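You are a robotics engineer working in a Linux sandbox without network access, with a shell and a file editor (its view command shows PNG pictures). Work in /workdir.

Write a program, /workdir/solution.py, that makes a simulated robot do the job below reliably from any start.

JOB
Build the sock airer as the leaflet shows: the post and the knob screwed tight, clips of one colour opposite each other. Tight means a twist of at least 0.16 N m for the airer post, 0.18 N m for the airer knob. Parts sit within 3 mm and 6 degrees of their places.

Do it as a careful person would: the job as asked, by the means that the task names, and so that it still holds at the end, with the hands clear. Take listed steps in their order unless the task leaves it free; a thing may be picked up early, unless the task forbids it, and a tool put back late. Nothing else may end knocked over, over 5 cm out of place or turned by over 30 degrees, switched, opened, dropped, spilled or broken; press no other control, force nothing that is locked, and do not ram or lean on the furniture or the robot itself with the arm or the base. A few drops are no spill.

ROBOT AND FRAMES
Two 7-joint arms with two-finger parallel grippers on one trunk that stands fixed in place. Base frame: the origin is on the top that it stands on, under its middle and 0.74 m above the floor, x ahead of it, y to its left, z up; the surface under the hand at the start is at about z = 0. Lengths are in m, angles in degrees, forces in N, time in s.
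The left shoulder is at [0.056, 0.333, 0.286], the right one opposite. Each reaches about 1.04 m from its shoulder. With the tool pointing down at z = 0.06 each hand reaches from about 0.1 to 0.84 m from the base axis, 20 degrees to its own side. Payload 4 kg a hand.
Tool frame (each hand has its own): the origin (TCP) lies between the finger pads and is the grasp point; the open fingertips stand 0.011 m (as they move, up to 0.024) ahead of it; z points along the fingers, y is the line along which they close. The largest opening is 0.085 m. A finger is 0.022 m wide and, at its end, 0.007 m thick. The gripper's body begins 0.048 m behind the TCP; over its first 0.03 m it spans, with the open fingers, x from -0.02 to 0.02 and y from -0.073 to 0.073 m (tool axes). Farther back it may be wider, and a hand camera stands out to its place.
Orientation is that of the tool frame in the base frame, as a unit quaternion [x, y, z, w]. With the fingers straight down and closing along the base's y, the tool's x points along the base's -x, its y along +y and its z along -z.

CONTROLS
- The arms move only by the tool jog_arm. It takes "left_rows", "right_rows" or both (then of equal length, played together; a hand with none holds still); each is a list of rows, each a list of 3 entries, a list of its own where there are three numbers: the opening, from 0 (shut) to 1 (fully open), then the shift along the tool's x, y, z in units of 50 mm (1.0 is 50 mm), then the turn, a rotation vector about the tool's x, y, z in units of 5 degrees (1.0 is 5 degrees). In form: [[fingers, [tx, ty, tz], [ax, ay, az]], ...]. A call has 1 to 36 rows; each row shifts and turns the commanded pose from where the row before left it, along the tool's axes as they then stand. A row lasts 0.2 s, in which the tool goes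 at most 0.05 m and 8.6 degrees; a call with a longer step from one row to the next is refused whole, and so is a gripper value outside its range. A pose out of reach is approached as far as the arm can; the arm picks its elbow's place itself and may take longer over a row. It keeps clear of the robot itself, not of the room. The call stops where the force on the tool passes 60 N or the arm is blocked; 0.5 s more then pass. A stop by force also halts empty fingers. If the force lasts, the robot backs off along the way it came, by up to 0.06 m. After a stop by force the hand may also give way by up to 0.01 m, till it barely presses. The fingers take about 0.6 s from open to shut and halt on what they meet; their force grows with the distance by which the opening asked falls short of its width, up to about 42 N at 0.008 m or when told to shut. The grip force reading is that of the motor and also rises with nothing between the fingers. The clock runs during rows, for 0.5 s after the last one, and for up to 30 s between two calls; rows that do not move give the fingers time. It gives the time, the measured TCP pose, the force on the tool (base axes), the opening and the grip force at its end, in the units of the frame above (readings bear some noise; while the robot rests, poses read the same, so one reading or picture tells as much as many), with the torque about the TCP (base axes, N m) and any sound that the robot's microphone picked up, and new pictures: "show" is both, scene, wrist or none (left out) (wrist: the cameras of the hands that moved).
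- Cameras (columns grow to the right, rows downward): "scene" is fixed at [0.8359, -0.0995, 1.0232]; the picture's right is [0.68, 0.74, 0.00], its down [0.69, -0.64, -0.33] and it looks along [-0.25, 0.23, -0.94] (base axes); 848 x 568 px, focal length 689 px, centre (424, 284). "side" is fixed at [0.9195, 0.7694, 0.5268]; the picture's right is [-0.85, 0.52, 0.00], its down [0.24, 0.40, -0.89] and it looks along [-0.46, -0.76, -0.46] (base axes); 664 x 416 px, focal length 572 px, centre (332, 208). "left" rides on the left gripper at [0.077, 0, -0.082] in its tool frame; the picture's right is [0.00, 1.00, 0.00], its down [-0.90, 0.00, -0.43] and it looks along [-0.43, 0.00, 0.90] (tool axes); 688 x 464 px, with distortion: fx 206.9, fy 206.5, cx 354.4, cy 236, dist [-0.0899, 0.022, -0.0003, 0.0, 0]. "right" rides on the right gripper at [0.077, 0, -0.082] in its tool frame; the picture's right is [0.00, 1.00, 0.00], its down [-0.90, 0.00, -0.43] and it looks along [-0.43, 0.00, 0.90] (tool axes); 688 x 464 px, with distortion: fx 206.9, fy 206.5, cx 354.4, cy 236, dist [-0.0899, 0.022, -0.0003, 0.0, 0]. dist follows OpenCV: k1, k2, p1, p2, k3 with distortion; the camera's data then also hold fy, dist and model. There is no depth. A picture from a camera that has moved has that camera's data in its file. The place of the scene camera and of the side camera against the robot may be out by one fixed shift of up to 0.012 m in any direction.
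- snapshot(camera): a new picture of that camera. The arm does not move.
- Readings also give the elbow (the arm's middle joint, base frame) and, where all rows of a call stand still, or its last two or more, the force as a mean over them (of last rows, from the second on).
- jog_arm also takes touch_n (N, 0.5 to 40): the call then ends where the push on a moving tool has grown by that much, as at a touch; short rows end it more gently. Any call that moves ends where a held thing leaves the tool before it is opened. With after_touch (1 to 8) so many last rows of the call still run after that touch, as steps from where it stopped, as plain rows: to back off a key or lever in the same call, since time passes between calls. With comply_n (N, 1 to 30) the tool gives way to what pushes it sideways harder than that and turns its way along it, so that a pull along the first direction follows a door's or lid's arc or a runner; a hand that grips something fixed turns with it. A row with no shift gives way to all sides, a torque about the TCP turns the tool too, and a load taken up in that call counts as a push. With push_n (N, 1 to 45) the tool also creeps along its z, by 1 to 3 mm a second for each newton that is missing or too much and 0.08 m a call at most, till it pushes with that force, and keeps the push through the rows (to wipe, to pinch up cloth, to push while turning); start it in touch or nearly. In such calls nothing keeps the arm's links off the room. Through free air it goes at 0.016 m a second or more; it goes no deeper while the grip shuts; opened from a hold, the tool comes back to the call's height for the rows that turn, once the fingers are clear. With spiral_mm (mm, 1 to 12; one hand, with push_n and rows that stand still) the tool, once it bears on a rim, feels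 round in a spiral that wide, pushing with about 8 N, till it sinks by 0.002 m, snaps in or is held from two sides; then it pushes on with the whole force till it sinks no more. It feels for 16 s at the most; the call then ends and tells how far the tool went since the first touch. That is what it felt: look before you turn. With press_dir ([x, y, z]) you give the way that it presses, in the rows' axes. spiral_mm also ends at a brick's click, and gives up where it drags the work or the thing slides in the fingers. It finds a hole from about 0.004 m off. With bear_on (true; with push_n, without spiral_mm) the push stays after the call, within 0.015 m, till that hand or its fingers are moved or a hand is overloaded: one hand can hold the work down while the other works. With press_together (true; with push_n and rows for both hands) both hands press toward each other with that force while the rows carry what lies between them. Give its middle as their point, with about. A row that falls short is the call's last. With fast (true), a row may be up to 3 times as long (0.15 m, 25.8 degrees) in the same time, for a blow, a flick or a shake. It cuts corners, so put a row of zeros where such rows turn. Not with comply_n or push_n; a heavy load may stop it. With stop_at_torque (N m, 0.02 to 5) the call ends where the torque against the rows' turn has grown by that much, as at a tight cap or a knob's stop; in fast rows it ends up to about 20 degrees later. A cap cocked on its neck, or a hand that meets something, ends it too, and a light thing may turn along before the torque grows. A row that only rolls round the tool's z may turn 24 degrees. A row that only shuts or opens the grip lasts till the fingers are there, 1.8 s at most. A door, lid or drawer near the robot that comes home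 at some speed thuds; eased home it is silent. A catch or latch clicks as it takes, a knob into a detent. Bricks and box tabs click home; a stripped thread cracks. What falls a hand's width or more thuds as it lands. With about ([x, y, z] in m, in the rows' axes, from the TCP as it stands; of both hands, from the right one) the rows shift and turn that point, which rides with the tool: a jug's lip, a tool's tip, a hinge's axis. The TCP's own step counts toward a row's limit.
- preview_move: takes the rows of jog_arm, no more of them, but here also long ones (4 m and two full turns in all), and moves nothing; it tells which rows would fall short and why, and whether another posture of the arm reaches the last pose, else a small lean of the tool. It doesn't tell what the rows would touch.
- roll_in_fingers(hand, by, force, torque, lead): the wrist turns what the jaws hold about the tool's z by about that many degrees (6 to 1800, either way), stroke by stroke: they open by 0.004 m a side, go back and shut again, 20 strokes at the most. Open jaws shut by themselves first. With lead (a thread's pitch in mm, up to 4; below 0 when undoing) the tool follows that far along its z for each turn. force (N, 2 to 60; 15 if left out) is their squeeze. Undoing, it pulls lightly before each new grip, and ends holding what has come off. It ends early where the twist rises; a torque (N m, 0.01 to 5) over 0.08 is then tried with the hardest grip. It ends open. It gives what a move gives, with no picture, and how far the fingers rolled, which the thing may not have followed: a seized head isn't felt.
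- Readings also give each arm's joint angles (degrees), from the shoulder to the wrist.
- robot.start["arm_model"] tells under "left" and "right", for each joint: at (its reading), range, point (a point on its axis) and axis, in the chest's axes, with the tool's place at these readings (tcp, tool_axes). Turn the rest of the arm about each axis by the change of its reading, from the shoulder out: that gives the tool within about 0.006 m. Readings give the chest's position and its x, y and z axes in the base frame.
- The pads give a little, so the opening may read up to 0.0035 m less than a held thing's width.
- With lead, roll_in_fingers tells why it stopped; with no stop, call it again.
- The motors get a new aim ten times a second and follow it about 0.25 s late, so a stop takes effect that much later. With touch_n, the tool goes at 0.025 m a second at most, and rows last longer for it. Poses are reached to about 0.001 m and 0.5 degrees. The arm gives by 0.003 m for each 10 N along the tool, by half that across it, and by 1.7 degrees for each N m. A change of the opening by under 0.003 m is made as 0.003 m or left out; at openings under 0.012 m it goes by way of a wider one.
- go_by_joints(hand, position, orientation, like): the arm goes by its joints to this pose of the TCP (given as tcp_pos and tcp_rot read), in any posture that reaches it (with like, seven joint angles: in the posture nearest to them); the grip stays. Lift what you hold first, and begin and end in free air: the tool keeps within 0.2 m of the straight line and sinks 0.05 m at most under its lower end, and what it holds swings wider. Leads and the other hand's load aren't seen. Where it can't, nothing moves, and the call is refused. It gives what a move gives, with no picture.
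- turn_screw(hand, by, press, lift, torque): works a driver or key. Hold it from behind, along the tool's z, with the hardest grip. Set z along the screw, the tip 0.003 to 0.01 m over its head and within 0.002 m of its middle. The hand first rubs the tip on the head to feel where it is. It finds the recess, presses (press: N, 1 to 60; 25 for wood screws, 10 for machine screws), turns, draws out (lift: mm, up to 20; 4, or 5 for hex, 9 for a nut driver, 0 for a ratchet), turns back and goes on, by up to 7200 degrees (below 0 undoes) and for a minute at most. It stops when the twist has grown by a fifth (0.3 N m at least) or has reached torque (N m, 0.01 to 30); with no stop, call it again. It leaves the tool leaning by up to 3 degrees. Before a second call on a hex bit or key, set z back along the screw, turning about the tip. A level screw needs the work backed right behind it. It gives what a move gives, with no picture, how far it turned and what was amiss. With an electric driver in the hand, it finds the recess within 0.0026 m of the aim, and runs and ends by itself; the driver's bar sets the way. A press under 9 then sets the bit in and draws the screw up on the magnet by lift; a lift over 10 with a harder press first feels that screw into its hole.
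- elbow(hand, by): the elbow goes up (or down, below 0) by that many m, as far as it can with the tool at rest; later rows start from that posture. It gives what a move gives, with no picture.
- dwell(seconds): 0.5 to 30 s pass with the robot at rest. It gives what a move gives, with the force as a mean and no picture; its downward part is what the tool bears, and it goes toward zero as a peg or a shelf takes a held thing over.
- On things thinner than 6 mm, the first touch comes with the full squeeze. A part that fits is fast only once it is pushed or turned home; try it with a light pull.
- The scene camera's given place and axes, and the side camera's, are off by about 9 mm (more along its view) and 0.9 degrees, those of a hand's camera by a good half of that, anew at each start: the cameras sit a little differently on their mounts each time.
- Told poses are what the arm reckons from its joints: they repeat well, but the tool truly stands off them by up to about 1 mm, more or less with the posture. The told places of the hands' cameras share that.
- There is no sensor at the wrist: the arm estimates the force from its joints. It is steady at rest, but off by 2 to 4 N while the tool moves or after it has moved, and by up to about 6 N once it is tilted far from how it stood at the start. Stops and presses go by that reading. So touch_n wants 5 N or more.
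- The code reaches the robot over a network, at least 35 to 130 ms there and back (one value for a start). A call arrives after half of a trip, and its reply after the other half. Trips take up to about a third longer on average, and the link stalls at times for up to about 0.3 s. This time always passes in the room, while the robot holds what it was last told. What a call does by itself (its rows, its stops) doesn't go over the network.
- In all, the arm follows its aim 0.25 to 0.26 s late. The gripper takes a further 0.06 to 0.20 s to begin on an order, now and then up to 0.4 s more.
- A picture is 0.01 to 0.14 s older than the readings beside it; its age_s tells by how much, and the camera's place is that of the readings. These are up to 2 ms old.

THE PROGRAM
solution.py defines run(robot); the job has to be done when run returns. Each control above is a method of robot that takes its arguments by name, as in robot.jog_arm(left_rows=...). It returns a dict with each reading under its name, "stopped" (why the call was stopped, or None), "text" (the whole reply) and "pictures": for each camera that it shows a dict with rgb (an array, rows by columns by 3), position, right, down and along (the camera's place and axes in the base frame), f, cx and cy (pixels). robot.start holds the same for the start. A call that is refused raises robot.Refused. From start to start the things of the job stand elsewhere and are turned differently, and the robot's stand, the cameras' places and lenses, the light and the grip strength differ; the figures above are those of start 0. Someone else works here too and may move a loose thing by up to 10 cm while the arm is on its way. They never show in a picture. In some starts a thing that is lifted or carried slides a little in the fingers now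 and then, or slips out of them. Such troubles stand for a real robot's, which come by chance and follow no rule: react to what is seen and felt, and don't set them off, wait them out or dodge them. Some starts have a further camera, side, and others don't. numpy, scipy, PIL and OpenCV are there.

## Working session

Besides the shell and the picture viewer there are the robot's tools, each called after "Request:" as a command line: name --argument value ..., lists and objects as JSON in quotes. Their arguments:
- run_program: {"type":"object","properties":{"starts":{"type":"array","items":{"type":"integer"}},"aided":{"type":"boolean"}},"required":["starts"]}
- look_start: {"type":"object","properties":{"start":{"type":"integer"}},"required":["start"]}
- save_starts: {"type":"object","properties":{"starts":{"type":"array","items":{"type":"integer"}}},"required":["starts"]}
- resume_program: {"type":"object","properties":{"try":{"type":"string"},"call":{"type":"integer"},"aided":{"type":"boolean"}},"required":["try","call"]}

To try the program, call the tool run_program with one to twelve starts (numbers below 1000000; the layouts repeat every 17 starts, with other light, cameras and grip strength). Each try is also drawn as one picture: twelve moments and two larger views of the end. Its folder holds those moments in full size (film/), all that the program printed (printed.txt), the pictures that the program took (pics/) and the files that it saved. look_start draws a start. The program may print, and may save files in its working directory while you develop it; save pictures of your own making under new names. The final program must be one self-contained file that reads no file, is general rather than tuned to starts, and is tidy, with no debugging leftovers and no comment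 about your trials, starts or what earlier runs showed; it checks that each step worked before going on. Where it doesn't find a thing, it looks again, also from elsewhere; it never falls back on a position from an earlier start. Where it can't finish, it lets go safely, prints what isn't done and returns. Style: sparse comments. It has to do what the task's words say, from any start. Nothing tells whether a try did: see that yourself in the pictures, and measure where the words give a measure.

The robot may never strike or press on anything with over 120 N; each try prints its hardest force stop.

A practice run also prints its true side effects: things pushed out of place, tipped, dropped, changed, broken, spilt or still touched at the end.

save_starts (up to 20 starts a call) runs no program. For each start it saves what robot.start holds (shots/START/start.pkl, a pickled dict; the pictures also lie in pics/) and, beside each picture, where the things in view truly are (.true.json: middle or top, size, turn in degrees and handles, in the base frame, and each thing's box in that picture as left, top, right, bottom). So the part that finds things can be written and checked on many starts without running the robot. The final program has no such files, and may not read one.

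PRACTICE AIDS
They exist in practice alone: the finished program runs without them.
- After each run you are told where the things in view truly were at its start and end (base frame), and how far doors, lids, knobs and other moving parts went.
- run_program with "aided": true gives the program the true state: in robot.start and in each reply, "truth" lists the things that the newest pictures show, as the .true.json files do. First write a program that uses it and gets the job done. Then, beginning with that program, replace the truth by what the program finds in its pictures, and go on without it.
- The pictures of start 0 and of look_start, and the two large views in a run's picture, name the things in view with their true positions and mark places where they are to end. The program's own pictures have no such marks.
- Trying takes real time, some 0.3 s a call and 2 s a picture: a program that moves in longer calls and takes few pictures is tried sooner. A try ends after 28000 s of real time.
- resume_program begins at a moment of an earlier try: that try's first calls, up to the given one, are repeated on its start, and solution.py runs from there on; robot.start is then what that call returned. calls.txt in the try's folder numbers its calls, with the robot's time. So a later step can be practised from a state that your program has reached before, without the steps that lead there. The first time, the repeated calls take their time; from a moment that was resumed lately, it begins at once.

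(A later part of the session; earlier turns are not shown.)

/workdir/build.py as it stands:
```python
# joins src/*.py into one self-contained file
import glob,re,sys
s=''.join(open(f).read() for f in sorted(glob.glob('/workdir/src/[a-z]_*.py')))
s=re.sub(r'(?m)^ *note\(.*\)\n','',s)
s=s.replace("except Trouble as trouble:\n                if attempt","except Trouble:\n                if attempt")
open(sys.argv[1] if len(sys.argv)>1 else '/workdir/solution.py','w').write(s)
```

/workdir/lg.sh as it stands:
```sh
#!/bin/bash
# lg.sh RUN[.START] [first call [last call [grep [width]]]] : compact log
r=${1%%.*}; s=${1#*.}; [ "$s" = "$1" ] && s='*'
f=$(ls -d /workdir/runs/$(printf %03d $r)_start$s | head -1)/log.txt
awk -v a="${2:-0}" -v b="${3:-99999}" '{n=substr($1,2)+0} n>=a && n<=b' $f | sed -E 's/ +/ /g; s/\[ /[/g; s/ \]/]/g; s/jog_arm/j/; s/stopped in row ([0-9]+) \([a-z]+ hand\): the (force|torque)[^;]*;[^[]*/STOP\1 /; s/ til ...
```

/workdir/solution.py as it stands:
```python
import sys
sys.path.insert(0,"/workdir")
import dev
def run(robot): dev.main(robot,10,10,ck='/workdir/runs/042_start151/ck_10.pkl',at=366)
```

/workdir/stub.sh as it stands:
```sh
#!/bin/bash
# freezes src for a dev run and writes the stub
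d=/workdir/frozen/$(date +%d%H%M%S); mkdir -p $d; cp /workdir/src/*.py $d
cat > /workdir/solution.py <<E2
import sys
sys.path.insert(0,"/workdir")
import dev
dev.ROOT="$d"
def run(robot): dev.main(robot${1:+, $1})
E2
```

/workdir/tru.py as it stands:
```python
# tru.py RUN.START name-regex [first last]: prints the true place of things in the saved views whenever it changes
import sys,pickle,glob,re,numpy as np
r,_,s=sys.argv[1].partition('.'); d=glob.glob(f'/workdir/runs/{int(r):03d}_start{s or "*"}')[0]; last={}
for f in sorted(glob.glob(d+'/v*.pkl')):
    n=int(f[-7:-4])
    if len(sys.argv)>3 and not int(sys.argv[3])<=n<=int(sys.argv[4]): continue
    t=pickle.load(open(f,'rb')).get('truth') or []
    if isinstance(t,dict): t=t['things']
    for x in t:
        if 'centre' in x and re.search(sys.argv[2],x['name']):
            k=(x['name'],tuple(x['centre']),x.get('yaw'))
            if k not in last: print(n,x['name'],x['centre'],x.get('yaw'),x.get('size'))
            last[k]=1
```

Request:
resume_program --try "042_start151" --call 366 --aided true

```text
start 151: the program ran to its end; ended at 735 s after 52 calls; force stops 0; side effects: none; picture: runs/045_start151/film.png
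truly, at the start (base frame, m): airer foot middle [0.441, 0.117, 0.021], turned 54.0 degrees; airer hub middle [0.401, -0.16, 0.014], turned -11.0 degrees; airer arm middle [0.566, 0.33, 0.07], turned 84.0 degrees; orange sock clip middle [0.577, 0.431, 0.047], turned 84.0 degrees; airer arm middle [0.51, 0.336, 0.07], turned 84.0 degrees; blue sock clip middle [0.465, 0.443, 0.047], turned 84.0 degrees; airer arm middle [0.455, 0.342, 0.07], turned 84.0 degrees; orange sock clip middle [0.521, 0.437, 0.047], turned 84.0 degrees; airer arm middle [0.399, 0.348, 0.07], turned 84.0 degrees; blue sock clip middle [0.41, 0.448, 0.047], turned 84.0 degrees; lock disc middle [0.504, -0.135, 0.009], turned -107.0 degrees; airer post middle [0.475, -0.2, 0.019], turned -136.0 degrees; airer knob middle [0.534, -0.225, 0.023], turned 90.0 degrees; sock airer leaflet middle [0.175, 0.02, 0.133], turned 95.0 degrees; airer arm tray middle [0.487, 0.38, 0.037], turned 84.0 degrees; airer post tray middle [0.474, -0.175, 0.009], turned 90.0 degrees
truly, at the end (base frame, m): airer foot middle [0.442, 0.116, 0.021], turned 55.0 degrees; airer hub middle [0.442, 0.117, 0.128], turned 16.0 degrees; airer arm middle [0.424, 0.179, 0.132], turned 106.0 degrees; orange sock clip middle [0.577, 0.431, 0.047], turned 84.0 degrees; airer arm middle [0.38, 0.099, 0.132], turned -164.0 degrees; blue sock clip middle [0.465, 0.443, 0.047], turned 84.0 degrees; airer arm middle [0.46, 0.055, 0.132], turned -74.0 degrees; orange sock clip middle [0.521, 0.437, 0.047], turned 84.0 degrees; airer arm middle [0.504, 0.134, 0.132], turned 16.0 degrees; blue sock clip middle [0.41, 0.448, 0.047], turned 84.0 degrees; lock disc middle [0.442, 0.116, 0.154], turned 106.0 degrees; airer post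 middle [0.442, 0.116, 0.1], turned -68.0 degrees; airer knob middle [0.534, -0.225, 0.023], turned 90.0 degrees; airer arm tray middle [0.487, 0.38, 0.037], turned 84.0 degrees; sock airer leaflet middle [0.175, 0.02, 0.133], turned 95.0 degrees; airer post tray middle [0.474, -0.175, 0.009], turned 90.0 degrees
```

```bash
cd /workdir && python3 build.py /tmp/chk.py && python3 -m py_compile /tmp/chk.py && ./stub.sh
```

```text
(no output)
```

Request:
run_program --starts '[160,161,162,163,164,165,166,167,168,169,170,171]' --aided true

```text
start 160: the program ran to its end; ended at 1164 s after 642 calls; force stops 0; side effects: none; picture: runs/046_start160/film.png
truly, at the start (base frame, m): airer foot middle [0.488, 0.015, 0.021], turned 64.0 degrees; airer hub middle [0.481, -0.253, 0.014], turned 66.0 degrees; airer arm middle [0.593, 0.223, 0.07], turned 80.0 degrees; orange sock clip middle [0.61, 0.323, 0.047], turned 80.0 degrees; airer arm middle [0.538, 0.233, 0.07], turned 80.0 degrees; blue sock clip middle [0.5, 0.342, 0.047], turned 80.0 degrees; airer arm middle [0.483, 0.242, 0.07], turned 80.0 degrees; orange sock clip middle [0.555, 0.332, 0.047], turned 80.0 degrees; airer arm middle [0.428, 0.251, 0.07], turned 80.0 degrees; blue sock clip middle [0.445, 0.351, 0.047], turned 80.0 degrees; lock disc middle [0.597, -0.243, 0.009], turned 96.0 degrees; airer post middle [0.449, -0.325, 0.076], turned 90.0 degrees; airer knob middle [0.577, -0.301, 0.019], turned 101.0 degrees; airer arm tray middle [0.518, 0.278, 0.037], turned 80.0 degrees; airer post tray middle [0.524, -0.275, 0.009], turned 90.0 degrees; sock airer leaflet middle [0.205, -0.011, 0.133], turned 78.0 degrees
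truly, at the end (base frame, m): airer foot middle [0.487, 0.014, 0.021], turned 62.0 degrees; airer hub middle [0.487, 0.014, 0.128], turned 98.0 degrees; airer arm middle [0.479, 0.078, 0.134], turned 98.0 degrees; orange sock clip middle [0.473, 0.117, 0.121], turned 97.0 degrees; airer arm middle [0.423, 0.004, 0.134], turned -171.0 degrees; blue sock clip middle [0.588, 0.027, 0.121], turned 5.0 degrees; airer arm middle [0.495, -0.05, 0.134], turned -82.0 degrees; orange sock clip middle [0.501, -0.088, 0.121], turned 99.0 degrees; airer arm middle [0.551, 0.022, 0.134], turned 8.0 degrees; blue sock clip middle [0.385, -0.002, 0.121], turned 9.0 degrees; lock disc middle [0.487, 0.014, 0.153], turned 127.0 degrees; airer post middle [0.487, 0.014, 0.1], turned 133.0 degrees; airer knob middle [0.487, 0.014, 0.177], turned -109.0 degrees; airer arm tray middle [0.518, 0.278, 0.037], turned 80.0 degrees; airer post tray middle [0.524, -0.275, 0.009], turned 90.0 degrees; blue pyjama top middle [0.496, 0.779, 0.035], its own corners (two of the hem, then the upper outer ends) [[0.472, 0.839, 0.001], [0.519, 0.788, 0.001], [0.485, 0.673, 0.001], [0.457, 0.754, 0.001]], the middle of its top edge [0.474, 0.763, 0.077], 17% lying open

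start 161: the program ran to its end; ended at 1127 s after 607 calls; force stops 0; side effects: none; picture: runs/046_start161/film.png
truly, at the start (base frame, m): airer foot middle [0.477, -0.005, 0.021], turned -97.0 degrees; airer hub middle [0.466, -0.261, 0.014], turned 94.0 degrees; airer arm middle [0.59, 0.219, 0.07], turned 80.0 degrees; orange sock clip middle [0.607, 0.319, 0.047], turned 80.0 degrees; airer arm middle [0.534, 0.229, 0.07], turned 80.0 degrees; blue sock clip middle [0.497, 0.338, 0.047], turned 80.0 degrees; airer arm middle [0.479, 0.239, 0.07], turned 80.0 degrees; orange sock clip middle [0.552, 0.329, 0.047], turned 80.0 degrees; airer arm middle [0.424, 0.248, 0.07], turned 80.0 degrees; blue sock clip middle [0.442, 0.348, 0.047], turned 80.0 degrees; lock disc middle [0.557, -0.243, 0.009], turned 116.0 degrees; airer post middle [0.504, -0.354, 0.019], turned 61.0 degrees; airer knob middle [0.609, -0.305, 0.019], turned 38.0 degrees; sock airer leaflet middle [0.214, -0.05, 0.133], turned 99.0 degrees; airer arm tray middle [0.514, 0.274, 0.037], turned 80.0 degrees; airer post tray middle [0.529, -0.306, 0.009], turned 94.0 degrees
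truly, at the end (base frame, m): airer foot middle [0.477, -0.005, 0.021], turned -97.0 degrees; airer hub middle [0.477, -0.005, 0.128], turned 96.0 degrees; airer arm middle [0.471, 0.059, 0.134], turned 95.0 degrees; orange sock clip middle [0.468, 0.098, 0.121], turned 94.0 degrees; airer arm middle [0.413, -0.012, 0.134], turned -175.0 degrees; blue sock clip middle [0.58, 0.005, 0.121], turned 5.0 degrees; airer arm middle [0.483, -0.07, 0.134], turned -84.0 degrees; orange sock clip middle [0.487, -0.107, 0.121], turned 96.0 degrees; airer arm middle [0.542, 0.0, 0.134], turned 5.0 degrees; blue sock clip middle [0.375, -0.016, 0.121], turned 6.0 degrees; lock disc middle [0.477, -0.006, 0.153], turned 147.0 degrees; airer post middle [0.477, -0.005, 0.1], turned -74.0 degrees; airer knob middle [0.477, -0.005, 0.177], turned -87.0 degrees; airer arm tray middle [0.514, 0.275, 0.037], turned 80.0 degrees; airer post tray middle [0.529, -0.304, 0.009], turned 94.0 degrees; blue pyjama top middle [0.496, 0.779, 0.035], its own corners (two of the hem, then the upper outer ends) [[0.472, 0.839, 0.001], [0.519, 0.788, 0.001], [0.485, 0.673, 0.001], [0.457, 0.754, 0.001]], the middle of its top edge [0.475, 0.763, 0.077], 17% lying open

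start 162: the program ran to its end; ended at 1102 s after 592 calls; force stops 0; side effects: none; picture: runs/046_start162/film.png
truly, at the start (base frame, m): airer foot middle [0.497, -0.007, 0.021], turned -103.0 degrees; airer hub middle [0.491, -0.275, 0.014], turned -162.0 degrees; airer arm middle [0.614, 0.187, 0.07], turned 87.0 degrees; orange sock clip middle [0.619, 0.288, 0.047], turned 87.0 degrees; airer arm middle [0.558, 0.19, 0.07], turned 87.0 degrees; blue sock clip middle [0.507, 0.294, 0.047], turned 87.0 degrees; airer arm middle [0.502, 0.193, 0.07], turned 87.0 degrees; orange sock clip middle [0.563, 0.291, 0.047], turned 87.0 degrees; airer arm middle [0.446, 0.196, 0.07], turned 87.0 degrees; blue sock clip middle [0.452, 0.297, 0.047], turned 87.0 degrees; lock disc middle [0.599, -0.288, 0.009], turned -104.0 degrees; airer post middle [0.501, -0.341, 0.019], turned -18.0 degrees; airer knob middle [0.584, -0.375, 0.023], turned 90.0 degrees; sock airer leaflet middle [0.266, -0.136, 0.133], turned 90.0 degrees; airer arm tray middle [0.532, 0.233, 0.037], turned 87.0 degrees; airer post tray middle [0.524, -0.325, 0.009], turned 90.0 degrees
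truly, at the end (base frame, m): airer foot middle [0.497, -0.007, 0.021], turned -105.0 degrees; airer hub middle [0.497, -0.007, 0.128], turned -179.0 degrees; airer arm middle [0.495, 0.057, 0.134], turned 92.0 degrees; orange sock clip middle [0.493, 0.096, 0.121], turned 92.0 degrees; airer arm middle [0.433, -0.008, 0.134], turned -179.0 degrees; blue sock clip middle [0.6, -0.004, 0.121], turned 2.0 degrees; airer arm middle [0.499, -0.072, 0.134], turned -89.0 degrees; orange sock clip middle [0.5, -0.11, 0.121], turned 92.0 degrees; airer arm middle [0.562, -0.005, 0.134], turned 2.0 degrees; blue sock clip middle [0.394, -0.009, 0.121], turned 1.0 degrees; lock disc middle [0.496, -0.007, 0.153], turned -66.0 degrees; airer post middle [0.497, -0.007, 0.1], turned -73.0 degrees; airer knob middle [0.497, -0.007, 0.177], turned 98.0 degrees; airer post tray middle [0.524, -0.325, 0.009], turned 90.0 degrees; blue pyjama top middle [0.496, 0.729, 0.035], its own corners (two of the hem, then the upper outer ends) [[0.472, 0.789, 0.001], [0.519, 0.738, 0.001], [0.485, 0.623, 0.001], [0.457, 0.704, 0.001]], the middle of its top edge [0.475, 0.713, 0.077], 17% lying open; airer arm tray middle [0.532, 0.233, 0.037], turned 87.0 degrees

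start 163: the program ran to its end; ended at 1117 s after 600 calls; force stops 0; side effects: none; picture: runs/046_start163/film.png
truly, at the start (base frame, m): airer foot middle [0.508, 0.032, 0.021], turned -63.0 degrees; airer hub middle [0.476, -0.198, 0.014], turned -166.0 degrees; airer arm middle [0.619, 0.283, 0.07], turned 96.0 degrees; orange sock clip middle [0.608, 0.384, 0.047], turned 96.0 degrees; airer arm middle [0.563, 0.278, 0.07], turned 96.0 degrees; blue sock clip middle [0.497, 0.372, 0.047], turned 96.0 degrees; airer arm middle [0.507, 0.272, 0.07], turned 96.0 degrees; orange sock clip middle [0.552, 0.378, 0.047], turned 96.0 degrees; airer arm middle [0.452, 0.266, 0.07], turned 96.0 degrees; blue sock clip middle [0.441, 0.366, 0.047], turned 96.0 degrees; lock disc middle [0.598, -0.179, 0.009], turned 93.0 degrees; airer post middle [0.494, -0.264, 0.019], turned 93.0 degrees; airer knob middle [0.604, -0.279, 0.023], turned 93.0 degrees; sock airer leaflet middle [0.238, -0.064, 0.133], turned 91.0 degrees; airer post tray middle [0.541, -0.232, 0.009], turned 93.0 degrees; airer arm tray middle [0.531, 0.316, 0.037], turned 96.0 degrees
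truly, at the end (base frame, m): airer foot middle [0.508, 0.032, 0.021], turned -63.0 degrees; airer hub middle [0.508, 0.032, 0.128], turned -169.0 degrees; airer arm middle [0.495, 0.096, 0.134], turned 102.0 degrees; orange sock clip middle [0.486, 0.132, 0.121], turned 102.0 degrees; airer arm middle [0.445, 0.021, 0.134], turned -170.0 degrees; blue sock clip middle [0.61, 0.051, 0.121], turned 9.0 degrees; airer arm middle [0.519, -0.031, 0.134], turned -81.0 degrees; orange sock clip middle [0.525, -0.069, 0.121], turned 100.0 degrees; airer arm middle [0.572, 0.044, 0.134], turned 10.0 degrees; blue sock clip middle [0.407, 0.014, 0.121], turned 11.0 degrees; lock disc middle [0.508, 0.032, 0.153], turned 124.0 degrees; airer post middle [0.508, 0.032, 0.1], turned -37.0 degrees; airer knob middle [0.508, 0.032, 0.177], turned 101.0 degrees; airer arm tray middle [0.531, 0.315, 0.037], turned 96.0 degrees; airer post tray middle [0.541, -0.232, 0.009], turned 93.0 degrees; blue pyjama top middle [0.496, 0.829, 0.035], its own corners (two of the hem, then the upper outer ends) [[0.472, 0.889, 0.001], [0.519, 0.838, 0.001], [0.485, 0.723, 0.001], [0.457, 0.804, 0.001]], the middle of its top edge [0.475, 0.813, 0.077], 17% lying open

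start 164: the program ran to its end; ended at 1210 s after 656 calls; force stops 0; side effects: none; picture: runs/046_start164/film.png
truly, at the start (base frame, m): airer foot middle [0.507, -0.031, 0.021], turned -9.0 degrees; airer hub middle [0.493, -0.303, 0.014], turned -3.0 degrees; airer arm middle [0.608, 0.184, 0.07], turned 90.0 degrees; orange sock clip middle [0.608, 0.285, 0.047], turned 90.0 degrees; airer arm middle [0.552, 0.184, 0.07], turned 90.0 degrees; blue sock clip middle [0.496, 0.285, 0.047], turned 90.0 degrees; airer arm middle [0.496, 0.184, 0.07], turned 90.0 degrees; orange sock clip middle [0.552, 0.285, 0.047], turned 90.0 degrees; airer arm middle [0.44, 0.184, 0.07], turned 90.0 degrees; blue sock clip middle [0.44, 0.285, 0.047], turned 90.0 degrees; lock disc middle [0.592, -0.281, 0.009], turned 93.0 degrees; airer post middle [0.447, -0.367, 0.019], turned 64.0 degrees; airer knob middle [0.597, -0.381, 0.023], turned 93.0 degrees; sock airer leaflet middle [0.217, -0.048, 0.133], turned 86.0 degrees; airer arm tray middle [0.524, 0.225, 0.037], turned 90.0 degrees; airer post tray middle [0.535, -0.334, 0.009], turned 93.0 degrees
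truly, at the end (base frame, m): airer foot middle [0.507, -0.031, 0.021], turned -9.0 degrees; airer hub middle [0.507, -0.031, 0.128], turned 5.0 degrees; airer arm middle [0.502, 0.034, 0.134], turned 95.0 degrees; orange sock clip middle [0.498, 0.072, 0.121], turned 95.0 degrees; airer arm middle [0.443, -0.036, 0.134], turned -175.0 degrees; blue sock clip middle [0.61, -0.022, 0.121], turned 2.0 degrees; airer arm middle [0.513, -0.095, 0.134], turned -85.0 degrees; orange sock clip middle [0.517, -0.133, 0.121], turned 95.0 degrees; airer arm middle [0.572, -0.025, 0.134], turned 5.0 degrees; blue sock clip middle [0.404, -0.04, 0.121], turned 5.0 degrees; lock disc middle [0.507, -0.031, 0.153], turned 127.0 degrees; airer post middle [0.507, -0.031, 0.1], turned -36.0 degrees; airer knob middle [0.507, -0.031, 0.177], turned 103.0 degrees; airer post tray middle [0.535, -0.334, 0.009], turned 93.0 degrees; blue pyjama top middle [0.496, 0.729, 0.035], its own corners (two of the hem, then the upper outer ends) [[0.472, 0.789, 0.001], [0.519, 0.738, 0.001], [0.485, 0.623, 0.001], [0.457, 0.704, 0.001]], the middle of its top edge [0.475, 0.713, 0.077], 17% lying open; airer arm tray middle [0.523, 0.225, 0.037], turned 90.0 degrees

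start 165: the program ran to its end; ended at 1209 s after 630 calls; force stops 0; side effects: none; picture: runs/046_start165/film.png
truly, at the start (base frame, m): airer foot middle [0.482, 0.066, 0.021], turned -65.0 degrees; airer hub middle [0.481, -0.137, 0.014], turned 91.0 degrees; airer arm middle [0.606, 0.31, 0.07], turned 90.0 degrees; orange sock clip middle [0.606, 0.411, 0.047], turned 90.0 degrees; airer arm middle [0.55, 0.31, 0.07], turned 90.0 degrees; blue sock clip middle [0.494, 0.411, 0.047], turned 90.0 degrees; airer arm middle [0.494, 0.31, 0.07], turned 90.0 degrees; orange sock clip middle [0.55, 0.411, 0.047], turned 90.0 degrees; airer arm middle [0.438, 0.31, 0.07], turned 90.0 degrees; blue sock clip middle [0.438, 0.411, 0.047], turned 90.0 degrees; lock disc middle [0.575, -0.134, 0.009], turned 56.0 degrees; airer post middle [0.512, -0.243, 0.019], turned 11.0 degrees; airer knob middle [0.6, -0.211, 0.019], turned 34.0 degrees; sock airer leaflet middle [0.222, -0.007, 0.133], turned 73.0 degrees; airer arm tray middle [0.522, 0.351, 0.037], turned 90.0 degrees; airer post tray middle [0.542, -0.186, 0.009], turned 91.0 degrees
truly, at the end (base frame, m): airer foot middle [0.482, 0.066, 0.021], turned -65.0 degrees; airer hub middle [0.482, 0.066, 0.128], turned 100.0 degrees; airer arm middle [0.471, 0.13, 0.134], turned 100.0 degrees; orange sock clip middle [0.5, -0.036, 0.121], turned 101.0 degrees; airer arm middle [0.418, 0.054, 0.134], turned -170.0 degrees; blue sock clip middle [0.582, 0.085, 0.121], turned 9.0 degrees; airer arm middle [0.493, 0.002, 0.134], turned -80.0 degrees; orange sock clip middle [0.464, 0.168, 0.121], turned 101.0 degrees; airer arm middle [0.545, 0.078, 0.134], turned 11.0 degrees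; blue sock clip middle [0.38, 0.048, 0.121], turned 11.0 degrees; lock disc middle [0.481, 0.066, 0.153], turned 80.0 degrees; airer post middle [0.482, 0.066, 0.1], turned -61.0 degrees; airer knob middle [0.482, 0.066, 0.177], turned 134.0 degrees; airer arm tray middle [0.522, 0.351, 0.037], turned 90.0 degrees; thread tape reel middle [0.138, -0.457, 0.023], turned 90.0 degrees; thread tape reel middle [0.14, -0.46, 0.008], turned 90.0 degrees

start 166: the program ran to its end; ended at 1120 s after 610 calls; force stops 0; side effects: none; picture: runs/046_start166/film.png
truly, at the start (base frame, m): airer foot middle [0.528, -0.095, 0.021], turned 163.0 degrees; airer hub middle [0.499, -0.369, 0.014], turned -84.0 degrees; airer arm middle [0.621, 0.138, 0.07], turned 99.0 degrees; orange sock clip middle [0.606, 0.239, 0.047], turned 99.0 degrees; airer arm middle [0.566, 0.13, 0.07], turned 99.0 degrees; blue sock clip middle [0.495, 0.222, 0.047], turned 99.0 degrees; airer arm middle [0.51, 0.122, 0.07], turned 99.0 degrees; orange sock clip middle [0.551, 0.23, 0.047], turned 99.0 degrees; airer arm middle [0.455, 0.113, 0.07], turned 99.0 degrees; blue sock clip middle [0.44, 0.213, 0.047], turned 99.0 degrees; lock disc middle [0.586, -0.329, 0.009], turned 98.0 degrees; airer post middle [0.554, -0.462, 0.019], turned 3.0 degrees; airer knob middle [0.601, -0.428, 0.023], turned 98.0 degrees; airer arm tray middle [0.532, 0.167, 0.037], turned 99.0 degrees; sock airer leaflet middle [0.223, 0.0, 0.133], turned 93.0 degrees; airer post tray middle [0.534, -0.387, 0.009], turned 98.0 degrees
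truly, at the end (base frame, m): airer foot middle [0.528, -0.095, 0.021], turned 161.0 degrees; airer hub middle [0.527, -0.095, 0.128], turned -87.0 degrees; airer arm middle [0.526, -0.03, 0.134], turned 91.0 degrees; orange sock clip middle [0.526, 0.009, 0.121], turned 90.0 degrees; airer arm middle [0.463, -0.098, 0.134], turned -177.0 degrees; blue sock clip middle [0.631, -0.092, 0.121], turned -180.0 degrees; airer arm middle [0.529, -0.159, 0.134], turned -89.0 degrees; orange sock clip middle [0.53, -0.197, 0.121], turned 91.0 degrees; airer arm middle [0.592, -0.093, 0.134], turned 1.0 degrees; blue sock clip middle [0.425, -0.1, 0.121], turned -177.0 degrees; lock disc middle [0.528, -0.094, 0.153], turned 141.0 degrees; airer post middle [0.528, -0.095, 0.1], turned -72.0 degrees; airer knob middle [0.528, -0.095, 0.177], turned 114.0 degrees; airer post tray middle [0.534, -0.387, 0.009], turned 98.0 degrees; blue pyjama top middle [0.496, 0.679, 0.035], its own corners (two of the hem, then the upper outer ends) [[0.472, 0.739, 0.001], [0.519, 0.688, 0.001], [0.485, 0.573, 0.001], [0.457, 0.654, 0.001]], the middle of its top edge [0.474, 0.663, 0.077], 17% lying open; airer arm tray middle [0.532, 0.167, 0.037], turned 99.0 degrees

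start 167: the program ran to its end; ended at 1174 s after 616 calls; force stops 0; side effects: none; picture: runs/046_start167/film.png
truly, at the start (base frame, m): airer foot middle [0.474, -0.12, 0.021], turned 176.0 degrees; airer hub middle [0.464, -0.325, 0.014], turned 90.0 degrees; airer arm middle [0.62, 0.141, 0.07], turned 96.0 degrees; orange sock clip middle [0.609, 0.242, 0.047], turned 96.0 degrees; airer arm middle [0.565, 0.135, 0.07], turned 96.0 degrees; blue sock clip middle [0.498, 0.229, 0.047], turned 96.0 degrees; airer arm middle [0.509, 0.129, 0.07], turned 96.0 degrees; orange sock clip middle [0.553, 0.236, 0.047], turned 96.0 degrees; airer arm middle [0.453, 0.122, 0.07], turned 96.0 degrees; blue sock clip middle [0.442, 0.223, 0.047], turned 96.0 degrees; lock disc middle [0.559, -0.325, 0.009], turned -30.0 degrees; airer post middle [0.481, -0.43, 0.019], turned 11.0 degrees; airer knob middle [0.583, -0.439, 0.019], turned 82.0 degrees; airer arm tray middle [0.532, 0.173, 0.037], turned 96.0 degrees; airer post tray middle [0.524, -0.375, 0.009], turned 90.0 degrees; sock airer leaflet middle [0.232, -0.062, 0.133], turned 100.0 degrees
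truly, at the end (base frame, m): airer foot middle [0.474, -0.121, 0.021], turned 176.0 degrees; airer hub middle [0.474, -0.12, 0.128], turned 83.0 degrees; airer arm middle [0.483, -0.056, 0.134], turned 82.0 degrees; orange sock clip middle [0.487, -0.017, 0.121], turned 83.0 degrees; airer arm middle [0.41, -0.112, 0.134], turned 172.0 degrees; blue sock clip middle [0.577, -0.133, 0.121], turned 172.0 degrees; airer arm middle [0.466, -0.184, 0.134], turned -98.0 degrees; orange sock clip middle [0.46, -0.223, 0.121], turned 84.0 degrees; airer arm middle [0.538, -0.129, 0.134], turned -8.0 degrees; blue sock clip middle [0.372, -0.106, 0.121], turned 173.0 degrees; lock disc middle [0.474, -0.121, 0.153], turned -3.0 degrees; airer post middle [0.474, -0.121, 0.1], turned -70.0 degrees; airer knob middle [0.474, -0.121, 0.177], turned -112.0 degrees; airer post tray middle [0.524, -0.375, 0.009], turned 90.0 degrees; blue pyjama top middle [0.496, 0.679, 0.035], its own corners (two of the hem, then the upper outer ends) [[0.472, 0.739, 0.001], [0.519, 0.688, 0.001], [0.485, 0.573, 0.001], [0.457, 0.654, 0.001]], the middle of its top edge [0.474, 0.663, 0.077], 17% lying open; airer arm tray middle [0.532, 0.174, 0.037], turned 96.0 degrees

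start 168: the program ran to its end; ended at 1089 s after 601 calls; force stops 0; side effects: none; picture: runs/046_start168/film.png
truly, at the start (base frame, m): airer foot middle [0.441, 0.117, 0.021], turned 54.0 degrees; airer hub middle [0.401, -0.16, 0.014], turned -11.0 degrees; airer arm middle [0.566, 0.33, 0.07], turned 84.0 degrees; orange sock clip middle [0.577, 0.431, 0.047], turned 84.0 degrees; airer arm middle [0.51, 0.336, 0.07], turned 84.0 degrees; blue sock clip middle [0.465, 0.443, 0.047], turned 84.0 degrees; airer arm middle [0.455, 0.342, 0.07], turned 84.0 degrees; orange sock clip middle [0.521, 0.437, 0.047], turned 84.0 degrees; airer arm middle [0.399, 0.348, 0.07], turned 84.0 degrees; blue sock clip middle [0.41, 0.448, 0.047], turned 84.0 degrees; lock disc middle [0.504, -0.135, 0.009], turned -107.0 degrees; airer post middle [0.475, -0.2, 0.019], turned -136.0 degrees; airer knob middle [0.534, -0.225, 0.023], turned 90.0 degrees; sock airer leaflet middle [0.175, 0.02, 0.133], turned 95.0 degrees; airer arm tray middle [0.487, 0.38, 0.037], turned 84.0 degrees; airer post tray middle [0.474, -0.175, 0.009], turned 90.0 degrees
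truly, at the end (base frame, m): airer foot middle [0.441, 0.117, 0.021], turned 53.0 degrees; airer hub middle [0.441, 0.117, 0.128], turned 10.0 degrees; airer arm middle [0.429, 0.18, 0.134], turned 101.0 degrees; orange sock clip middle [0.422, 0.219, 0.121], turned 102.0 degrees; airer arm middle [0.377, 0.106, 0.134], turned -171.0 degrees; blue sock clip middle [0.543, 0.136, 0.121], turned 11.0 degrees; airer arm middle [0.451, 0.053, 0.134], turned -81.0 degrees; orange sock clip middle [0.457, 0.015, 0.121], turned -81.0 degrees; airer arm middle [0.505, 0.128, 0.134], turned 10.0 degrees; blue sock clip middle [0.339, 0.1, 0.121], turned 10.0 degrees; lock disc middle [0.441, 0.117, 0.153], turned -88.0 degrees; airer post middle [0.441, 0.117, 0.1], turned -72.0 degrees; airer knob middle [0.441, 0.117, 0.177], turned 95.0 degrees; airer arm tray middle [0.487, 0.38, 0.037], turned 84.0 degrees; airer post tray middle [0.474, -0.175, 0.009], turned 90.0 degrees; thread tape reel middle [0.088, -0.457, 0.023], turned 90.0 degrees

start 169: the program ran to its end; ended at 1141 s after 615 calls; force stops 0; side effects: none; picture: runs/046_start169/film.png
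truly, at the start (base frame, m): airer foot middle [0.49, 0.07, 0.021], turned -45.0 degrees; airer hub middle [0.445, -0.15, 0.014], turned 41.0 degrees; airer arm middle [0.603, 0.318, 0.07], turned 87.0 degrees; orange sock clip middle [0.608, 0.419, 0.047], turned 87.0 degrees; airer arm middle [0.547, 0.321, 0.07], turned 87.0 degrees; blue sock clip middle [0.496, 0.425, 0.047], turned 87.0 degrees; airer arm middle [0.491, 0.324, 0.07], turned 87.0 degrees; orange sock clip middle [0.552, 0.422, 0.047], turned 87.0 degrees; airer arm middle [0.435, 0.327, 0.07], turned 87.0 degrees; blue sock clip middle [0.44, 0.428, 0.047], turned 87.0 degrees; lock disc middle [0.584, -0.125, 0.009], turned 90.0 degrees; airer post middle [0.472, -0.244, 0.019], turned 4.0 degrees; airer knob middle [0.579, -0.212, 0.019], turned -101.0 degrees; airer post tray middle [0.524, -0.175, 0.009], turned 90.0 degrees; airer arm tray middle [0.521, 0.364, 0.037], turned 87.0 degrees; thread tape reel middle [0.138, -0.457, 0.023], turned 90.0 degrees
truly, at the end (base frame, m): airer foot middle [0.49, 0.07, 0.021], turned -45.0 degrees; airer hub middle [0.49, 0.07, 0.128], turned 104.0 degrees; airer arm middle [0.474, 0.133, 0.134], turned 104.0 degrees; orange sock clip middle [0.465, 0.171, 0.121], turned 103.0 degrees; airer arm middle [0.427, 0.054, 0.134], turned -166.0 degrees; blue sock clip middle [0.389, 0.045, 0.121], turned 14.0 degrees; airer arm middle [0.505, 0.007, 0.134], turned -76.0 degrees; orange sock clip middle [0.514, -0.031, 0.121], turned -73.0 degrees; airer arm middle [0.553, 0.085, 0.134], turned 14.0 degrees; blue sock clip middle [0.59, 0.094, 0.121], turned 11.0 degrees; lock disc middle [0.49, 0.069, 0.153], turned 119.0 degrees; airer post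 middle [0.49, 0.07, 0.1], turned -81.0 degrees; airer knob middle [0.49, 0.07, 0.177], turned -109.0 degrees; airer arm tray middle [0.521, 0.364, 0.037], turned 87.0 degrees; thread tape reel middle [0.138, -0.457, 0.023], turned 90.0 degrees; thread tape reel middle [0.14, -0.46, 0.008], turned 90.0 degrees

start 170: the program ran to its end; ended at 1140 s after 620 calls; force stops 0; side effects: none; picture: runs/046_start170/film.png
truly, at the start (base frame, m): airer foot middle [0.487, 0.071, 0.021], turned 154.0 degrees; airer hub middle [0.474, -0.193, 0.014], turned -112.0 degrees; airer arm middle [0.599, 0.263, 0.07], turned 86.0 degrees; orange sock clip middle [0.607, 0.364, 0.047], turned 86.0 degrees; airer arm middle [0.543, 0.267, 0.07], turned 86.0 degrees; blue sock clip middle [0.495, 0.372, 0.047], turned 86.0 degrees; airer arm middle [0.488, 0.271, 0.07], turned 86.0 degrees; orange sock clip middle [0.551, 0.368, 0.047], turned 86.0 degrees; airer arm middle [0.432, 0.275, 0.07], turned 86.0 degrees; blue sock clip middle [0.439, 0.376, 0.047], turned 86.0 degrees; lock disc middle [0.584, -0.175, 0.009], turned 90.0 degrees; airer post middle [0.521, -0.313, 0.019], turned 11.0 degrees; airer knob middle [0.584, -0.275, 0.023], turned 90.0 degrees; sock airer leaflet middle [0.223, -0.043, 0.133], turned 94.0 degrees; airer arm tray middle [0.518, 0.31, 0.037], turned 86.0 degrees; airer post tray middle [0.524, -0.225, 0.009], turned 90.0 degrees
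truly, at the end (base frame, m): airer foot middle [0.487, 0.071, 0.021], turned 154.0 degrees; airer hub middle [0.487, 0.071, 0.128], turned -76.0 degrees; airer arm middle [0.472, 0.133, 0.134], turned 104.0 degrees; orange sock clip middle [0.511, -0.029, 0.121], turned 105.0 degrees; airer arm middle [0.425, 0.055, 0.134], turned -166.0 degrees; blue sock clip middle [0.587, 0.095, 0.121], turned 14.0 degrees; airer arm middle [0.502, 0.008, 0.134], turned -76.0 degrees; orange sock clip middle [0.462, 0.171, 0.121], turned 103.0 degrees; airer arm middle [0.55, 0.086, 0.134], turned 14.0 degrees; blue sock clip middle [0.387, 0.047, 0.121], turned 15.0 degrees; lock disc middle [0.487, 0.071, 0.153], turned 119.0 degrees; airer post middle [0.487, 0.071, 0.1], turned -73.0 degrees; airer knob middle [0.487, 0.071, 0.177], turned 100.0 degrees; airer arm tray middle [0.519, 0.31, 0.037], turned 86.0 degrees; airer post tray middle [0.524, -0.225, 0.009], turned 90.0 degrees; blue pyjama top middle [0.496, 0.829, 0.035], its own corners (two of the hem, then the upper outer ends) [[0.472, 0.889, 0.001], [0.519, 0.838, 0.001], [0.485, 0.723, 0.001], [0.457, 0.804, 0.001]], the middle of its top edge [0.475, 0.813, 0.077], 17% lying open

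start 171: the program ran to its end; ended at 1103 s after 603 calls; force stops 0; side effects: none; picture: runs/046_start171/film.png
truly, at the start (base frame, m): airer foot middle [0.462, -0.037, 0.021], turned -161.0 degrees; airer hub middle [0.466, -0.299, 0.014], turned 88.0 degrees; airer arm middle [0.606, 0.176, 0.07], turned 89.0 degrees; orange sock clip middle [0.607, 0.278, 0.047], turned 89.0 degrees; airer arm middle [0.55, 0.177, 0.07], turned 89.0 degrees; blue sock clip middle [0.495, 0.28, 0.047], turned 89.0 degrees; airer arm middle [0.494, 0.178, 0.07], turned 89.0 degrees; orange sock clip middle [0.551, 0.279, 0.047], turned 89.0 degrees; airer arm middle [0.438, 0.179, 0.07], turned 89.0 degrees; blue sock clip middle [0.439, 0.281, 0.047], turned 89.0 degrees; lock disc middle [0.555, -0.305, 0.009], turned 65.0 degrees; airer post middle [0.476, -0.433, 0.019], turned -20.0 degrees; airer knob middle [0.593, -0.373, 0.019], turned -122.0 degrees; airer arm tray middle [0.522, 0.219, 0.037], turned 89.0 degrees; sock airer leaflet middle [0.214, 0.023, 0.133], turned 95.0 degrees; airer post tray middle [0.524, -0.351, 0.009], turned 88.0 degrees
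truly, at the end (base frame, m): airer foot middle [0.462, -0.037, 0.021], turned -162.0 degrees; airer hub middle [0.463, -0.038, 0.128], turned 86.0 degrees; airer arm middle [0.468, 0.027, 0.134], turned 86.0 degrees; orange sock clip middle [0.471, 0.065, 0.121], turned 86.0 degrees; airer arm middle [0.398, -0.033, 0.134], turned 176.0 degrees; blue sock clip middle [0.565, -0.047, 0.121], turned 176.0 degrees; airer arm middle [0.458, -0.102, 0.134], turned -94.0 degrees; orange sock clip middle [0.455, -0.14, 0.121], turned 86.0 degrees; airer arm middle [0.527, -0.043, 0.134], turned -4.0 degrees; blue sock clip middle [0.36, -0.03, 0.121], turned -5.0 degrees; lock disc middle [0.462, -0.037, 0.153], turned 92.0 degrees; airer post middle [0.462, -0.037, 0.1], turned -82.0 degrees; airer knob middle [0.462, -0.037, 0.177], turned -114.0 degrees; airer post tray middle [0.524, -0.351, 0.009], turned 88.0 degrees; blue pyjama top middle [0.496, 0.729, 0.035], its own corners (two of the hem, then the upper outer ends) [[0.472, 0.789, 0.001], [0.519, 0.738, 0.001], [0.485, 0.623, 0.001], [0.457, 0.704, 0.001]], the middle of its top edge [0.475, 0.713, 0.077], 17% lying open; airer arm tray middle [0.522, 0.219, 0.037], turned 89.0 degrees
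```

```bash
cd /workdir; cp -r src src_v8; python3 verdict.py 46 | cut -c1-200; for d in runs/046_start*; do echo "${d##*t} $(grep -h 'NOTE twist' $d/log.txt | awk '{printf "%.2f/%s ", $6-$7, $8}') | $(sed -n '/STEP 1 /,/STEP 2 /p' $d/log.txt | awk '/NOTE sits/{printf "%s ",$NF}')"; done
```

```text
046_start160 ok step 20 1164s skews [0, 1, 0, 0] clips [-1, -3, 1, 0] off 1.2 4 | 0.05 0.05 T ; 0.60 -0.01  | ['4:spiral', '8:spiral']
046_start161 ok step 20 1127s skews [-1, -1, 0, -1] clips [-1, 0, 0, 1] off 1.7 2 | 0.25 0.03  ; 0.04 0.12 T ; 0.65 0.21  | []
046_start162 ok step 20 1102s skews [1, 0, 0, 1] clips [0, 0, 1, 0] off 0.8 2 | 0.08 -0.01 T ; 0.46 0.14 T | []
046_start163 ok step 20 1117s skews [1, -1, -2, -1] clips [0, -1, 1, 1] off 1.9 2 | 0.37 0.17  ; -0.15 0.03 T ; 0.61 -0.09  | []
046_start164 ok step 20 1210s skews [0, 0, 0, 0] clips [0, -3, 0, 0] off 0.9 2 | 0.16 0.04 T ; 0.51 0.15  | ['1:the part has left the right hand', '11:a part is not where it was']
046_start165 ok step 20 1209s skews [0, 0, 0, 1] clips [1, -2, 1, 1] off 0.9 2 | 0.46 0.05  ; 0.63 0.00  | ['11:a part is not where it was']
046_start166 ok step 20 1120s skews [-2, 0, -2, -2] clips [-1, -1, 0, 0] off 0.8 2 | 0.31 0.01  ; 0.55 -0.11  | []
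046_start167 ok step 20 1174s skews [-1, -1, -1, -1] clips [1, 0, 2, 1] off 1.6 2 | 0.13 0.02  ; -0.08 -0.08 T ; 0.62 0.15  | []
046_start168 ok step 20 1089s skews [1, -1, -1, 0] clips [1, 1, 0, 1] off 1.3 2 | 0.06 -0.22  ; -0.32 -0.12 T ; 0.51 -0.19  | ['8:spiral']
046_start169 ok step 20 1141s skews [0, 0, 0, 0] clips [-1, 0, 3, -3] off 0.7 2 | 0.46 0.11  ; 0.72 0.14  | []
046_start170 ok step 20 1140s skews [0, 0, 0, 0] clips [1, 0, -1, 1] off 1.5 2 | 0.05 0.15 T ; 0.55 0.22  | ['4:a part is not where it was']
046_start171 ok step 20 1103s skews [0, 0, 0, 0] clips [0, 0, 0, -1] off 1.4 2 | 0.03 0.01 T ; 0.52 0.00  | []
160 0.00/True 0.61/False  | 0.70 
161 0.22/False -0.08/True 0.44/False  | 0.85 
162 0.09/True 0.32/True  | 0.73 
163 0.20/False -0.18/True 0.70/False  | 0.78 
164 0.12/True 0.36/False  | 0.06 0.07 0.80 
165 0.41/False 0.63/False  | 0.80 
166 0.30/False 0.66/False  | 0.85 
167 0.11/False 0.00/True 0.47/False  | 0.82 
168 0.28/False -0.20/True 0.70/False  | 0.81 
169 0.35/False 0.58/False  | 0.80 
170 -0.10/True 0.33/False  | 0.76 
171 0.02/True 0.52/False  | 0.83 
```

```bash
cd /workdir && cat t_thread.py | head -30; python3 t_thread.py 46 | cut -c1-220; ./lg.sh 46.160 0 9999 'stop_at|twist|roll_in' 330 | head -4; ./lg.sh 46.170 0 9999 'stop_at|twist|roll_in' 330 | head -3
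```

```text
import sys,pickle,glob,re,numpy as np
def wrap(a,p=360): return (a+p/2)%p-p/2
for d in sorted(sum([glob.glob(f'runs/{a}_start*') for a in sys.argv[1:]],[])):
    log=open(d+'/log.txt').read()
    st={m[2]:int(m[1]) for m in re.finditer(r' p(\d+)\] STEP \d+ (.*)',log)}
    def T(n):
        try: t=pickle.load(open(f'{d}/v{n:03d}.pkl','rb')).get('truth') or []
        except FileNotFoundError: return {}
        return {x['name'].split()[-1]:x['yaw'] for x in t if 'centre' in x and 'yaw' in x}
    def rel(n,a,b):
        t=T(n); return t[a]-t[b] if a in t and b in t else np.nan
    out=d[5:]
    if 'setting the hub' in st:
        p0=rel(st['screwing the post down']+1,'post','foot')
        out+=' post past %4.0f %4.0f'%tuple(-wrap(rel(n,'post','foot')-p0,180) for n in(st['tightening the post']+1,st['setting the hub']))
    if 'hanging clip 1' in st:
        n0=st['screwing the knob down']+1; k0=rel(n0,'knob','post'); ns=range(n0+1,st['hanging clip 1']+1)
        out+=' | end post %4.0f knob past '%-wrap(rel(ns[-1],'post','foot')-p0,180)+' '.join('%.0f'%-wrap(rel(n,'knob','post')-k0,180) for n in ns)
    print(out,' | ',' ; '.join(re.findall(r'NOTE twist (.*)',log)))
[79 t169 p17] roll_in_fingers r 0 {'by': 1440, 'force': 20, 'torque': 0.12, 'lead': 1.5} [487.7 14.3 129.] F [-1.3, 0.4, -0.3] Tz -0.02 w 44.40 q [59 46 38 80 -30 65 -167] 
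[80 t195 p17] roll_in_fingers r 0 {'by': 1440, 'force': 20, 'torque': 0.12, 'lead': 1.5} [487.8 15.2 128.6] F [0.0, 2.0, 0.2] Tz 0.04 w 44.40 q [48 42 18 80 -14 60 -97] the twist at the wrist rose to the torque asked for
[92 t218 p18] j r 28 {'stop_at_torque': 0.55} [487.1 14.7 130.3] F [-1.2, -0.7, -1.1] Tz 0.05 w 29.70 q [35 42 -8 79 6 60 6] STOP15 
[93 t219 p18] NOTE twist 0.05 0.05 True
[97 t217 p19] roll_in_fingers r 0 {'by': 1440, 'force': 20, 'torque': 0.12, 'lead': 1.5} [487. 71.2 128.7] F [1.1, 0.7, 0.8] Tz 0.09 w 44.70 q [61 49 36 72 -28 67 -171] 
[98 t244 p19] roll_in_fingers r 0 {'by': 1440, 'force': 20, 'torque': 0.12, 'lead': 1.5} [487.1 71.2 128.] F [1.3, 0.4, -2.4] Tz 0.16 w 44.70 q [51 46 15 71 -12 64 -93] the twist at the wrist rose to the torque asked for
[110 t267 p20] j r 28 {'stop_at_torque': 0.55} [486.6 70.8 130.7] F [0.0, 0.6, -0.1] Tz 0.05 w 29.50 q [39 46 -7 70 6 64 -1] STOP20 
```

```bash
cd /workdir && python3 t_thread.py 046 040 | cut -c1-150; grep -h 'stop_at_torque.: 0.55' runs/046_start160/log.txt | sed 's/.*\] stopped/stopped/' | cut -c1-400
```

```text
040_start115 post past  -15   -0 | end post   -0 knob past -5 -5 24 24  |  0.30 0.07 False ; 0.10 0.03 True ; 0.52 0.09 False
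040_start116 post past  -13   -0 | end post    1 knob past -5 -5 11 11  |  0.36 0.13 False ; -0.03 0.06 True ; 0.48 0.14 True
040_start117 post past  -15   -0 | end post   -0 knob past -6 -6 22 22  |  0.31 -0.06 False ; 0.65 -0.06 False
040_start118 post past  -17   -1 | end post   -1 knob past -4 -4 30 30  |  0.35 -0.01 False ; 0.61 0.02 False
040_start119 post past  -17   -1 | end post   -1 knob past 2 2 28 28  |  -0.21 -0.05 True ; 0.57 0.01 False
040_start120 post past  -12   -0 | end post   -0 knob past -7 -7 28 28  |  0.23 0.07 False ; -0.07 0.00 True ; 0.40 0.19 True
040_start121 post past  -16   -0 | end post   -0 knob past -1 -1 31 31  |  0.34 0.11 False ; 0.03 0.08 True ; 0.71 0.16 True
040_start122 post past  -15   -0 | end post   -0 knob past 18 18 42 42  |  0.38 0.05 False ; 0.55 0.09 False
040_start123 post past  -16   -0 | end post    1 knob past -3 -3 13 13  |  0.22 0.07 False ; -0.07 0.09 True ; 0.43 0.11 True
040_start126 post past  -16   -1 | end post   -0 knob past -3 -3 30 30  |  0.06 0.12 True ; 0.59 -0.08 False
040_start127 post past  -15   -0 | end post   -0 knob past 35 35 57 57  |  0.55 0.05 False ; 0.69 0.08 False
040_start128 post past  -16   -0 | end post   -0 knob past -5 -5 30 30  |  -0.16 0.07 True ; 0.49 0.00 False
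046_start160 post past  -13   -0 | end post   -0 knob past -2 -2 59 59 59 -1 -1 29 29  |  0.05 0.05 True ; 0.60 -0.01 False
046_start161 post past  -17   -0 | end post   -0 knob past -5 -5 30 30  |  0.25 0.03 False ; 0.04 0.12 True ; 0.65 0.21 False
046_start162 post past  -16   -1 | end post   -1 knob past -1 -1 27 27  |  0.08 -0.01 True ; 0.46 0.14 True
046_start163 post past  -16   -1 | end post   -0 knob past -4 -4 30 30  |  0.37 0.17 False ; -0.15 0.03 True ; 0.61 -0.09 False
046_start164 post past   -6   -0 | end post   -0 knob past -4 -4 16 16  |  0.16 0.04 True ; 0.51 0.15 False
046_start165 post past  -14   -0 | end post   -0 knob past -3 -3 27 27  |  0.46 0.05 False ; 0.63 0.00 False
046_start166 post past  -16   -0 | end post   -0 knob past -4 -4 22 22  |  0.31 0.01 False ; 0.55 -0.11 False
046_start167 post past  -11   -0 | end post   -0 knob past -6 -6 31 31  |  0.13 0.02 False ; -0.08 -0.08 True ; 0.62 0.15 False
046_start168 post past  -15   -1 | end post   -0 knob past -5 -5 26 26  |  0.06 -0.22 False ; -0.32 -0.12 True ; 0.51 -0.19 False
046_start169 post past  -15   -0 | end post   -0 knob past -3 -3 26 26  |  0.46 0.11 False ; 0.72 0.14 False
046_start170 post past  -10   -0 | end post    1 knob past -5 -5 29 29  |  0.05 0.15 True ; 0.55 0.22 False
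046_start171 post past  -14   -0 | end post   -1 knob past -4 -4 32 32  |  0.03 0.01 True ; 0.52 0.00 False
stopped in row 15 (right hand): the torque grew by the amount asked; the commanded pose is now the measured one
```

```bash
cd /workdir && for s in 164 165; do ./lg.sh 46.$s 0 9999 'STEP|NOTE T|fit KNOB' 100 | sed -n '/STEP 11/,/STEP 12/p' | head -7; python3 tru.py 46.$s 'airer knob$' | head -3; done; ./lg.sh 46.160 0 9999 'skews' 100
```

```text
[398 t703 p78] STEP 11 setting the knob
[406 t712 p80] fit KNOB [80] 0.68 [596.77 -380.7 3.97] hd 0.00 d [-1.73 -1.7 -0.03 0. 0. 0.]
[412 t718 p81] fit KNOB [81] 0.03 [596.68 -380.66 4.03] hd 0.00 d [-0.09 0.04 0.05 0. 0. 0.]
[412 t718 p81] NOTE TROUBLE a part is not where it was
[423 t732 p83] fit KNOB [83] 0.75 [633.48 -335.39 3.94] hd 0.00 d [-1.02 -1.39 -0.06 0. 0. 0.]
[429 t737 p84] fit KNOB [84] 0.75 [633.57 -335.38 4.17] hd 0.00 d [0.08 0.02 0.23 0. 0. 0.]
[436 t749 p85] fit KNOB [85] 0.66 [440.34 -68.47 192.93] tilt 0.35 hd 30.04 d [0.07 0.63 -0.83 -0.12
1 airer knob [0.597, -0.381, 0.023] 93.0 [0.03, 0.03, 0.039]
13 airer knob [0.598, -0.381, 0.023] 93.0 [0.03, 0.03, 0.039]
75 airer knob [0.598, -0.38, 0.023] 93.0 [0.03, 0.03, 0.039]
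[361 t667 p71] STEP 11 setting the knob
[369 t677 p73] fit KNOB [73] 0.62 [584.71 -223.6 18.85] tilt 90.00 hd 33.35 d [0.15 -0.59 -0.79 -1.3
[375 t684 p74] fit KNOB [74] 0.00 [584.71 -223.59 18.85] tilt 90.00 hd 33.35 d [-0. 0.01 -0. 0. 0. 0
[375 t684 p74] NOTE TROUBLE a part is not where it was
[386 t698 p76] fit KNOB [76] 0.71 [528.59 -199.2 18.7] tilt 90.00 hd -69.31 d [0.3 -2.58 0.68 -2.26 
[392 t706 p77] fit KNOB [77] 0.76 [528.52 -198.45 19.13] tilt 90.00 hd -69.31 d [-0.43 0.2 -0.73 0. 
[400 t724 p78] fit KNOB [78] 0.69 [617.32 -44.01 194.6] tilt 0.25 hd 109.45 d [0.06 -0.79 -0.69 -0.3
1 airer knob [0.6, -0.211, 0.019] 34.0 [0.03, 0.03, 0.039]
13 airer knob [0.601, -0.213, 0.019] -57.0 [0.03, 0.03, 0.039]
74 airer knob [0.536, -0.218, 0.019] 21.0 [0.03, 0.03, 0.039]
[407 t777 p81] NOTE skews [-0.34 -0.65 -3.27 -0.4] [488.21 14.39] 6.98
[423 t801 p83] NOTE skews [-0.31 -0.58 -3.03 -0.21] [487.93 13.93] 7.89
[454 t852 p86] NOTE skews [-0.02 0.01 1.48 -0.31] [487.95 13.7] 7.76
[476 t893 p89] NOTE skews [-0.17 0.05 1.22 -0.38] [486.28 13.83] 7.64
```

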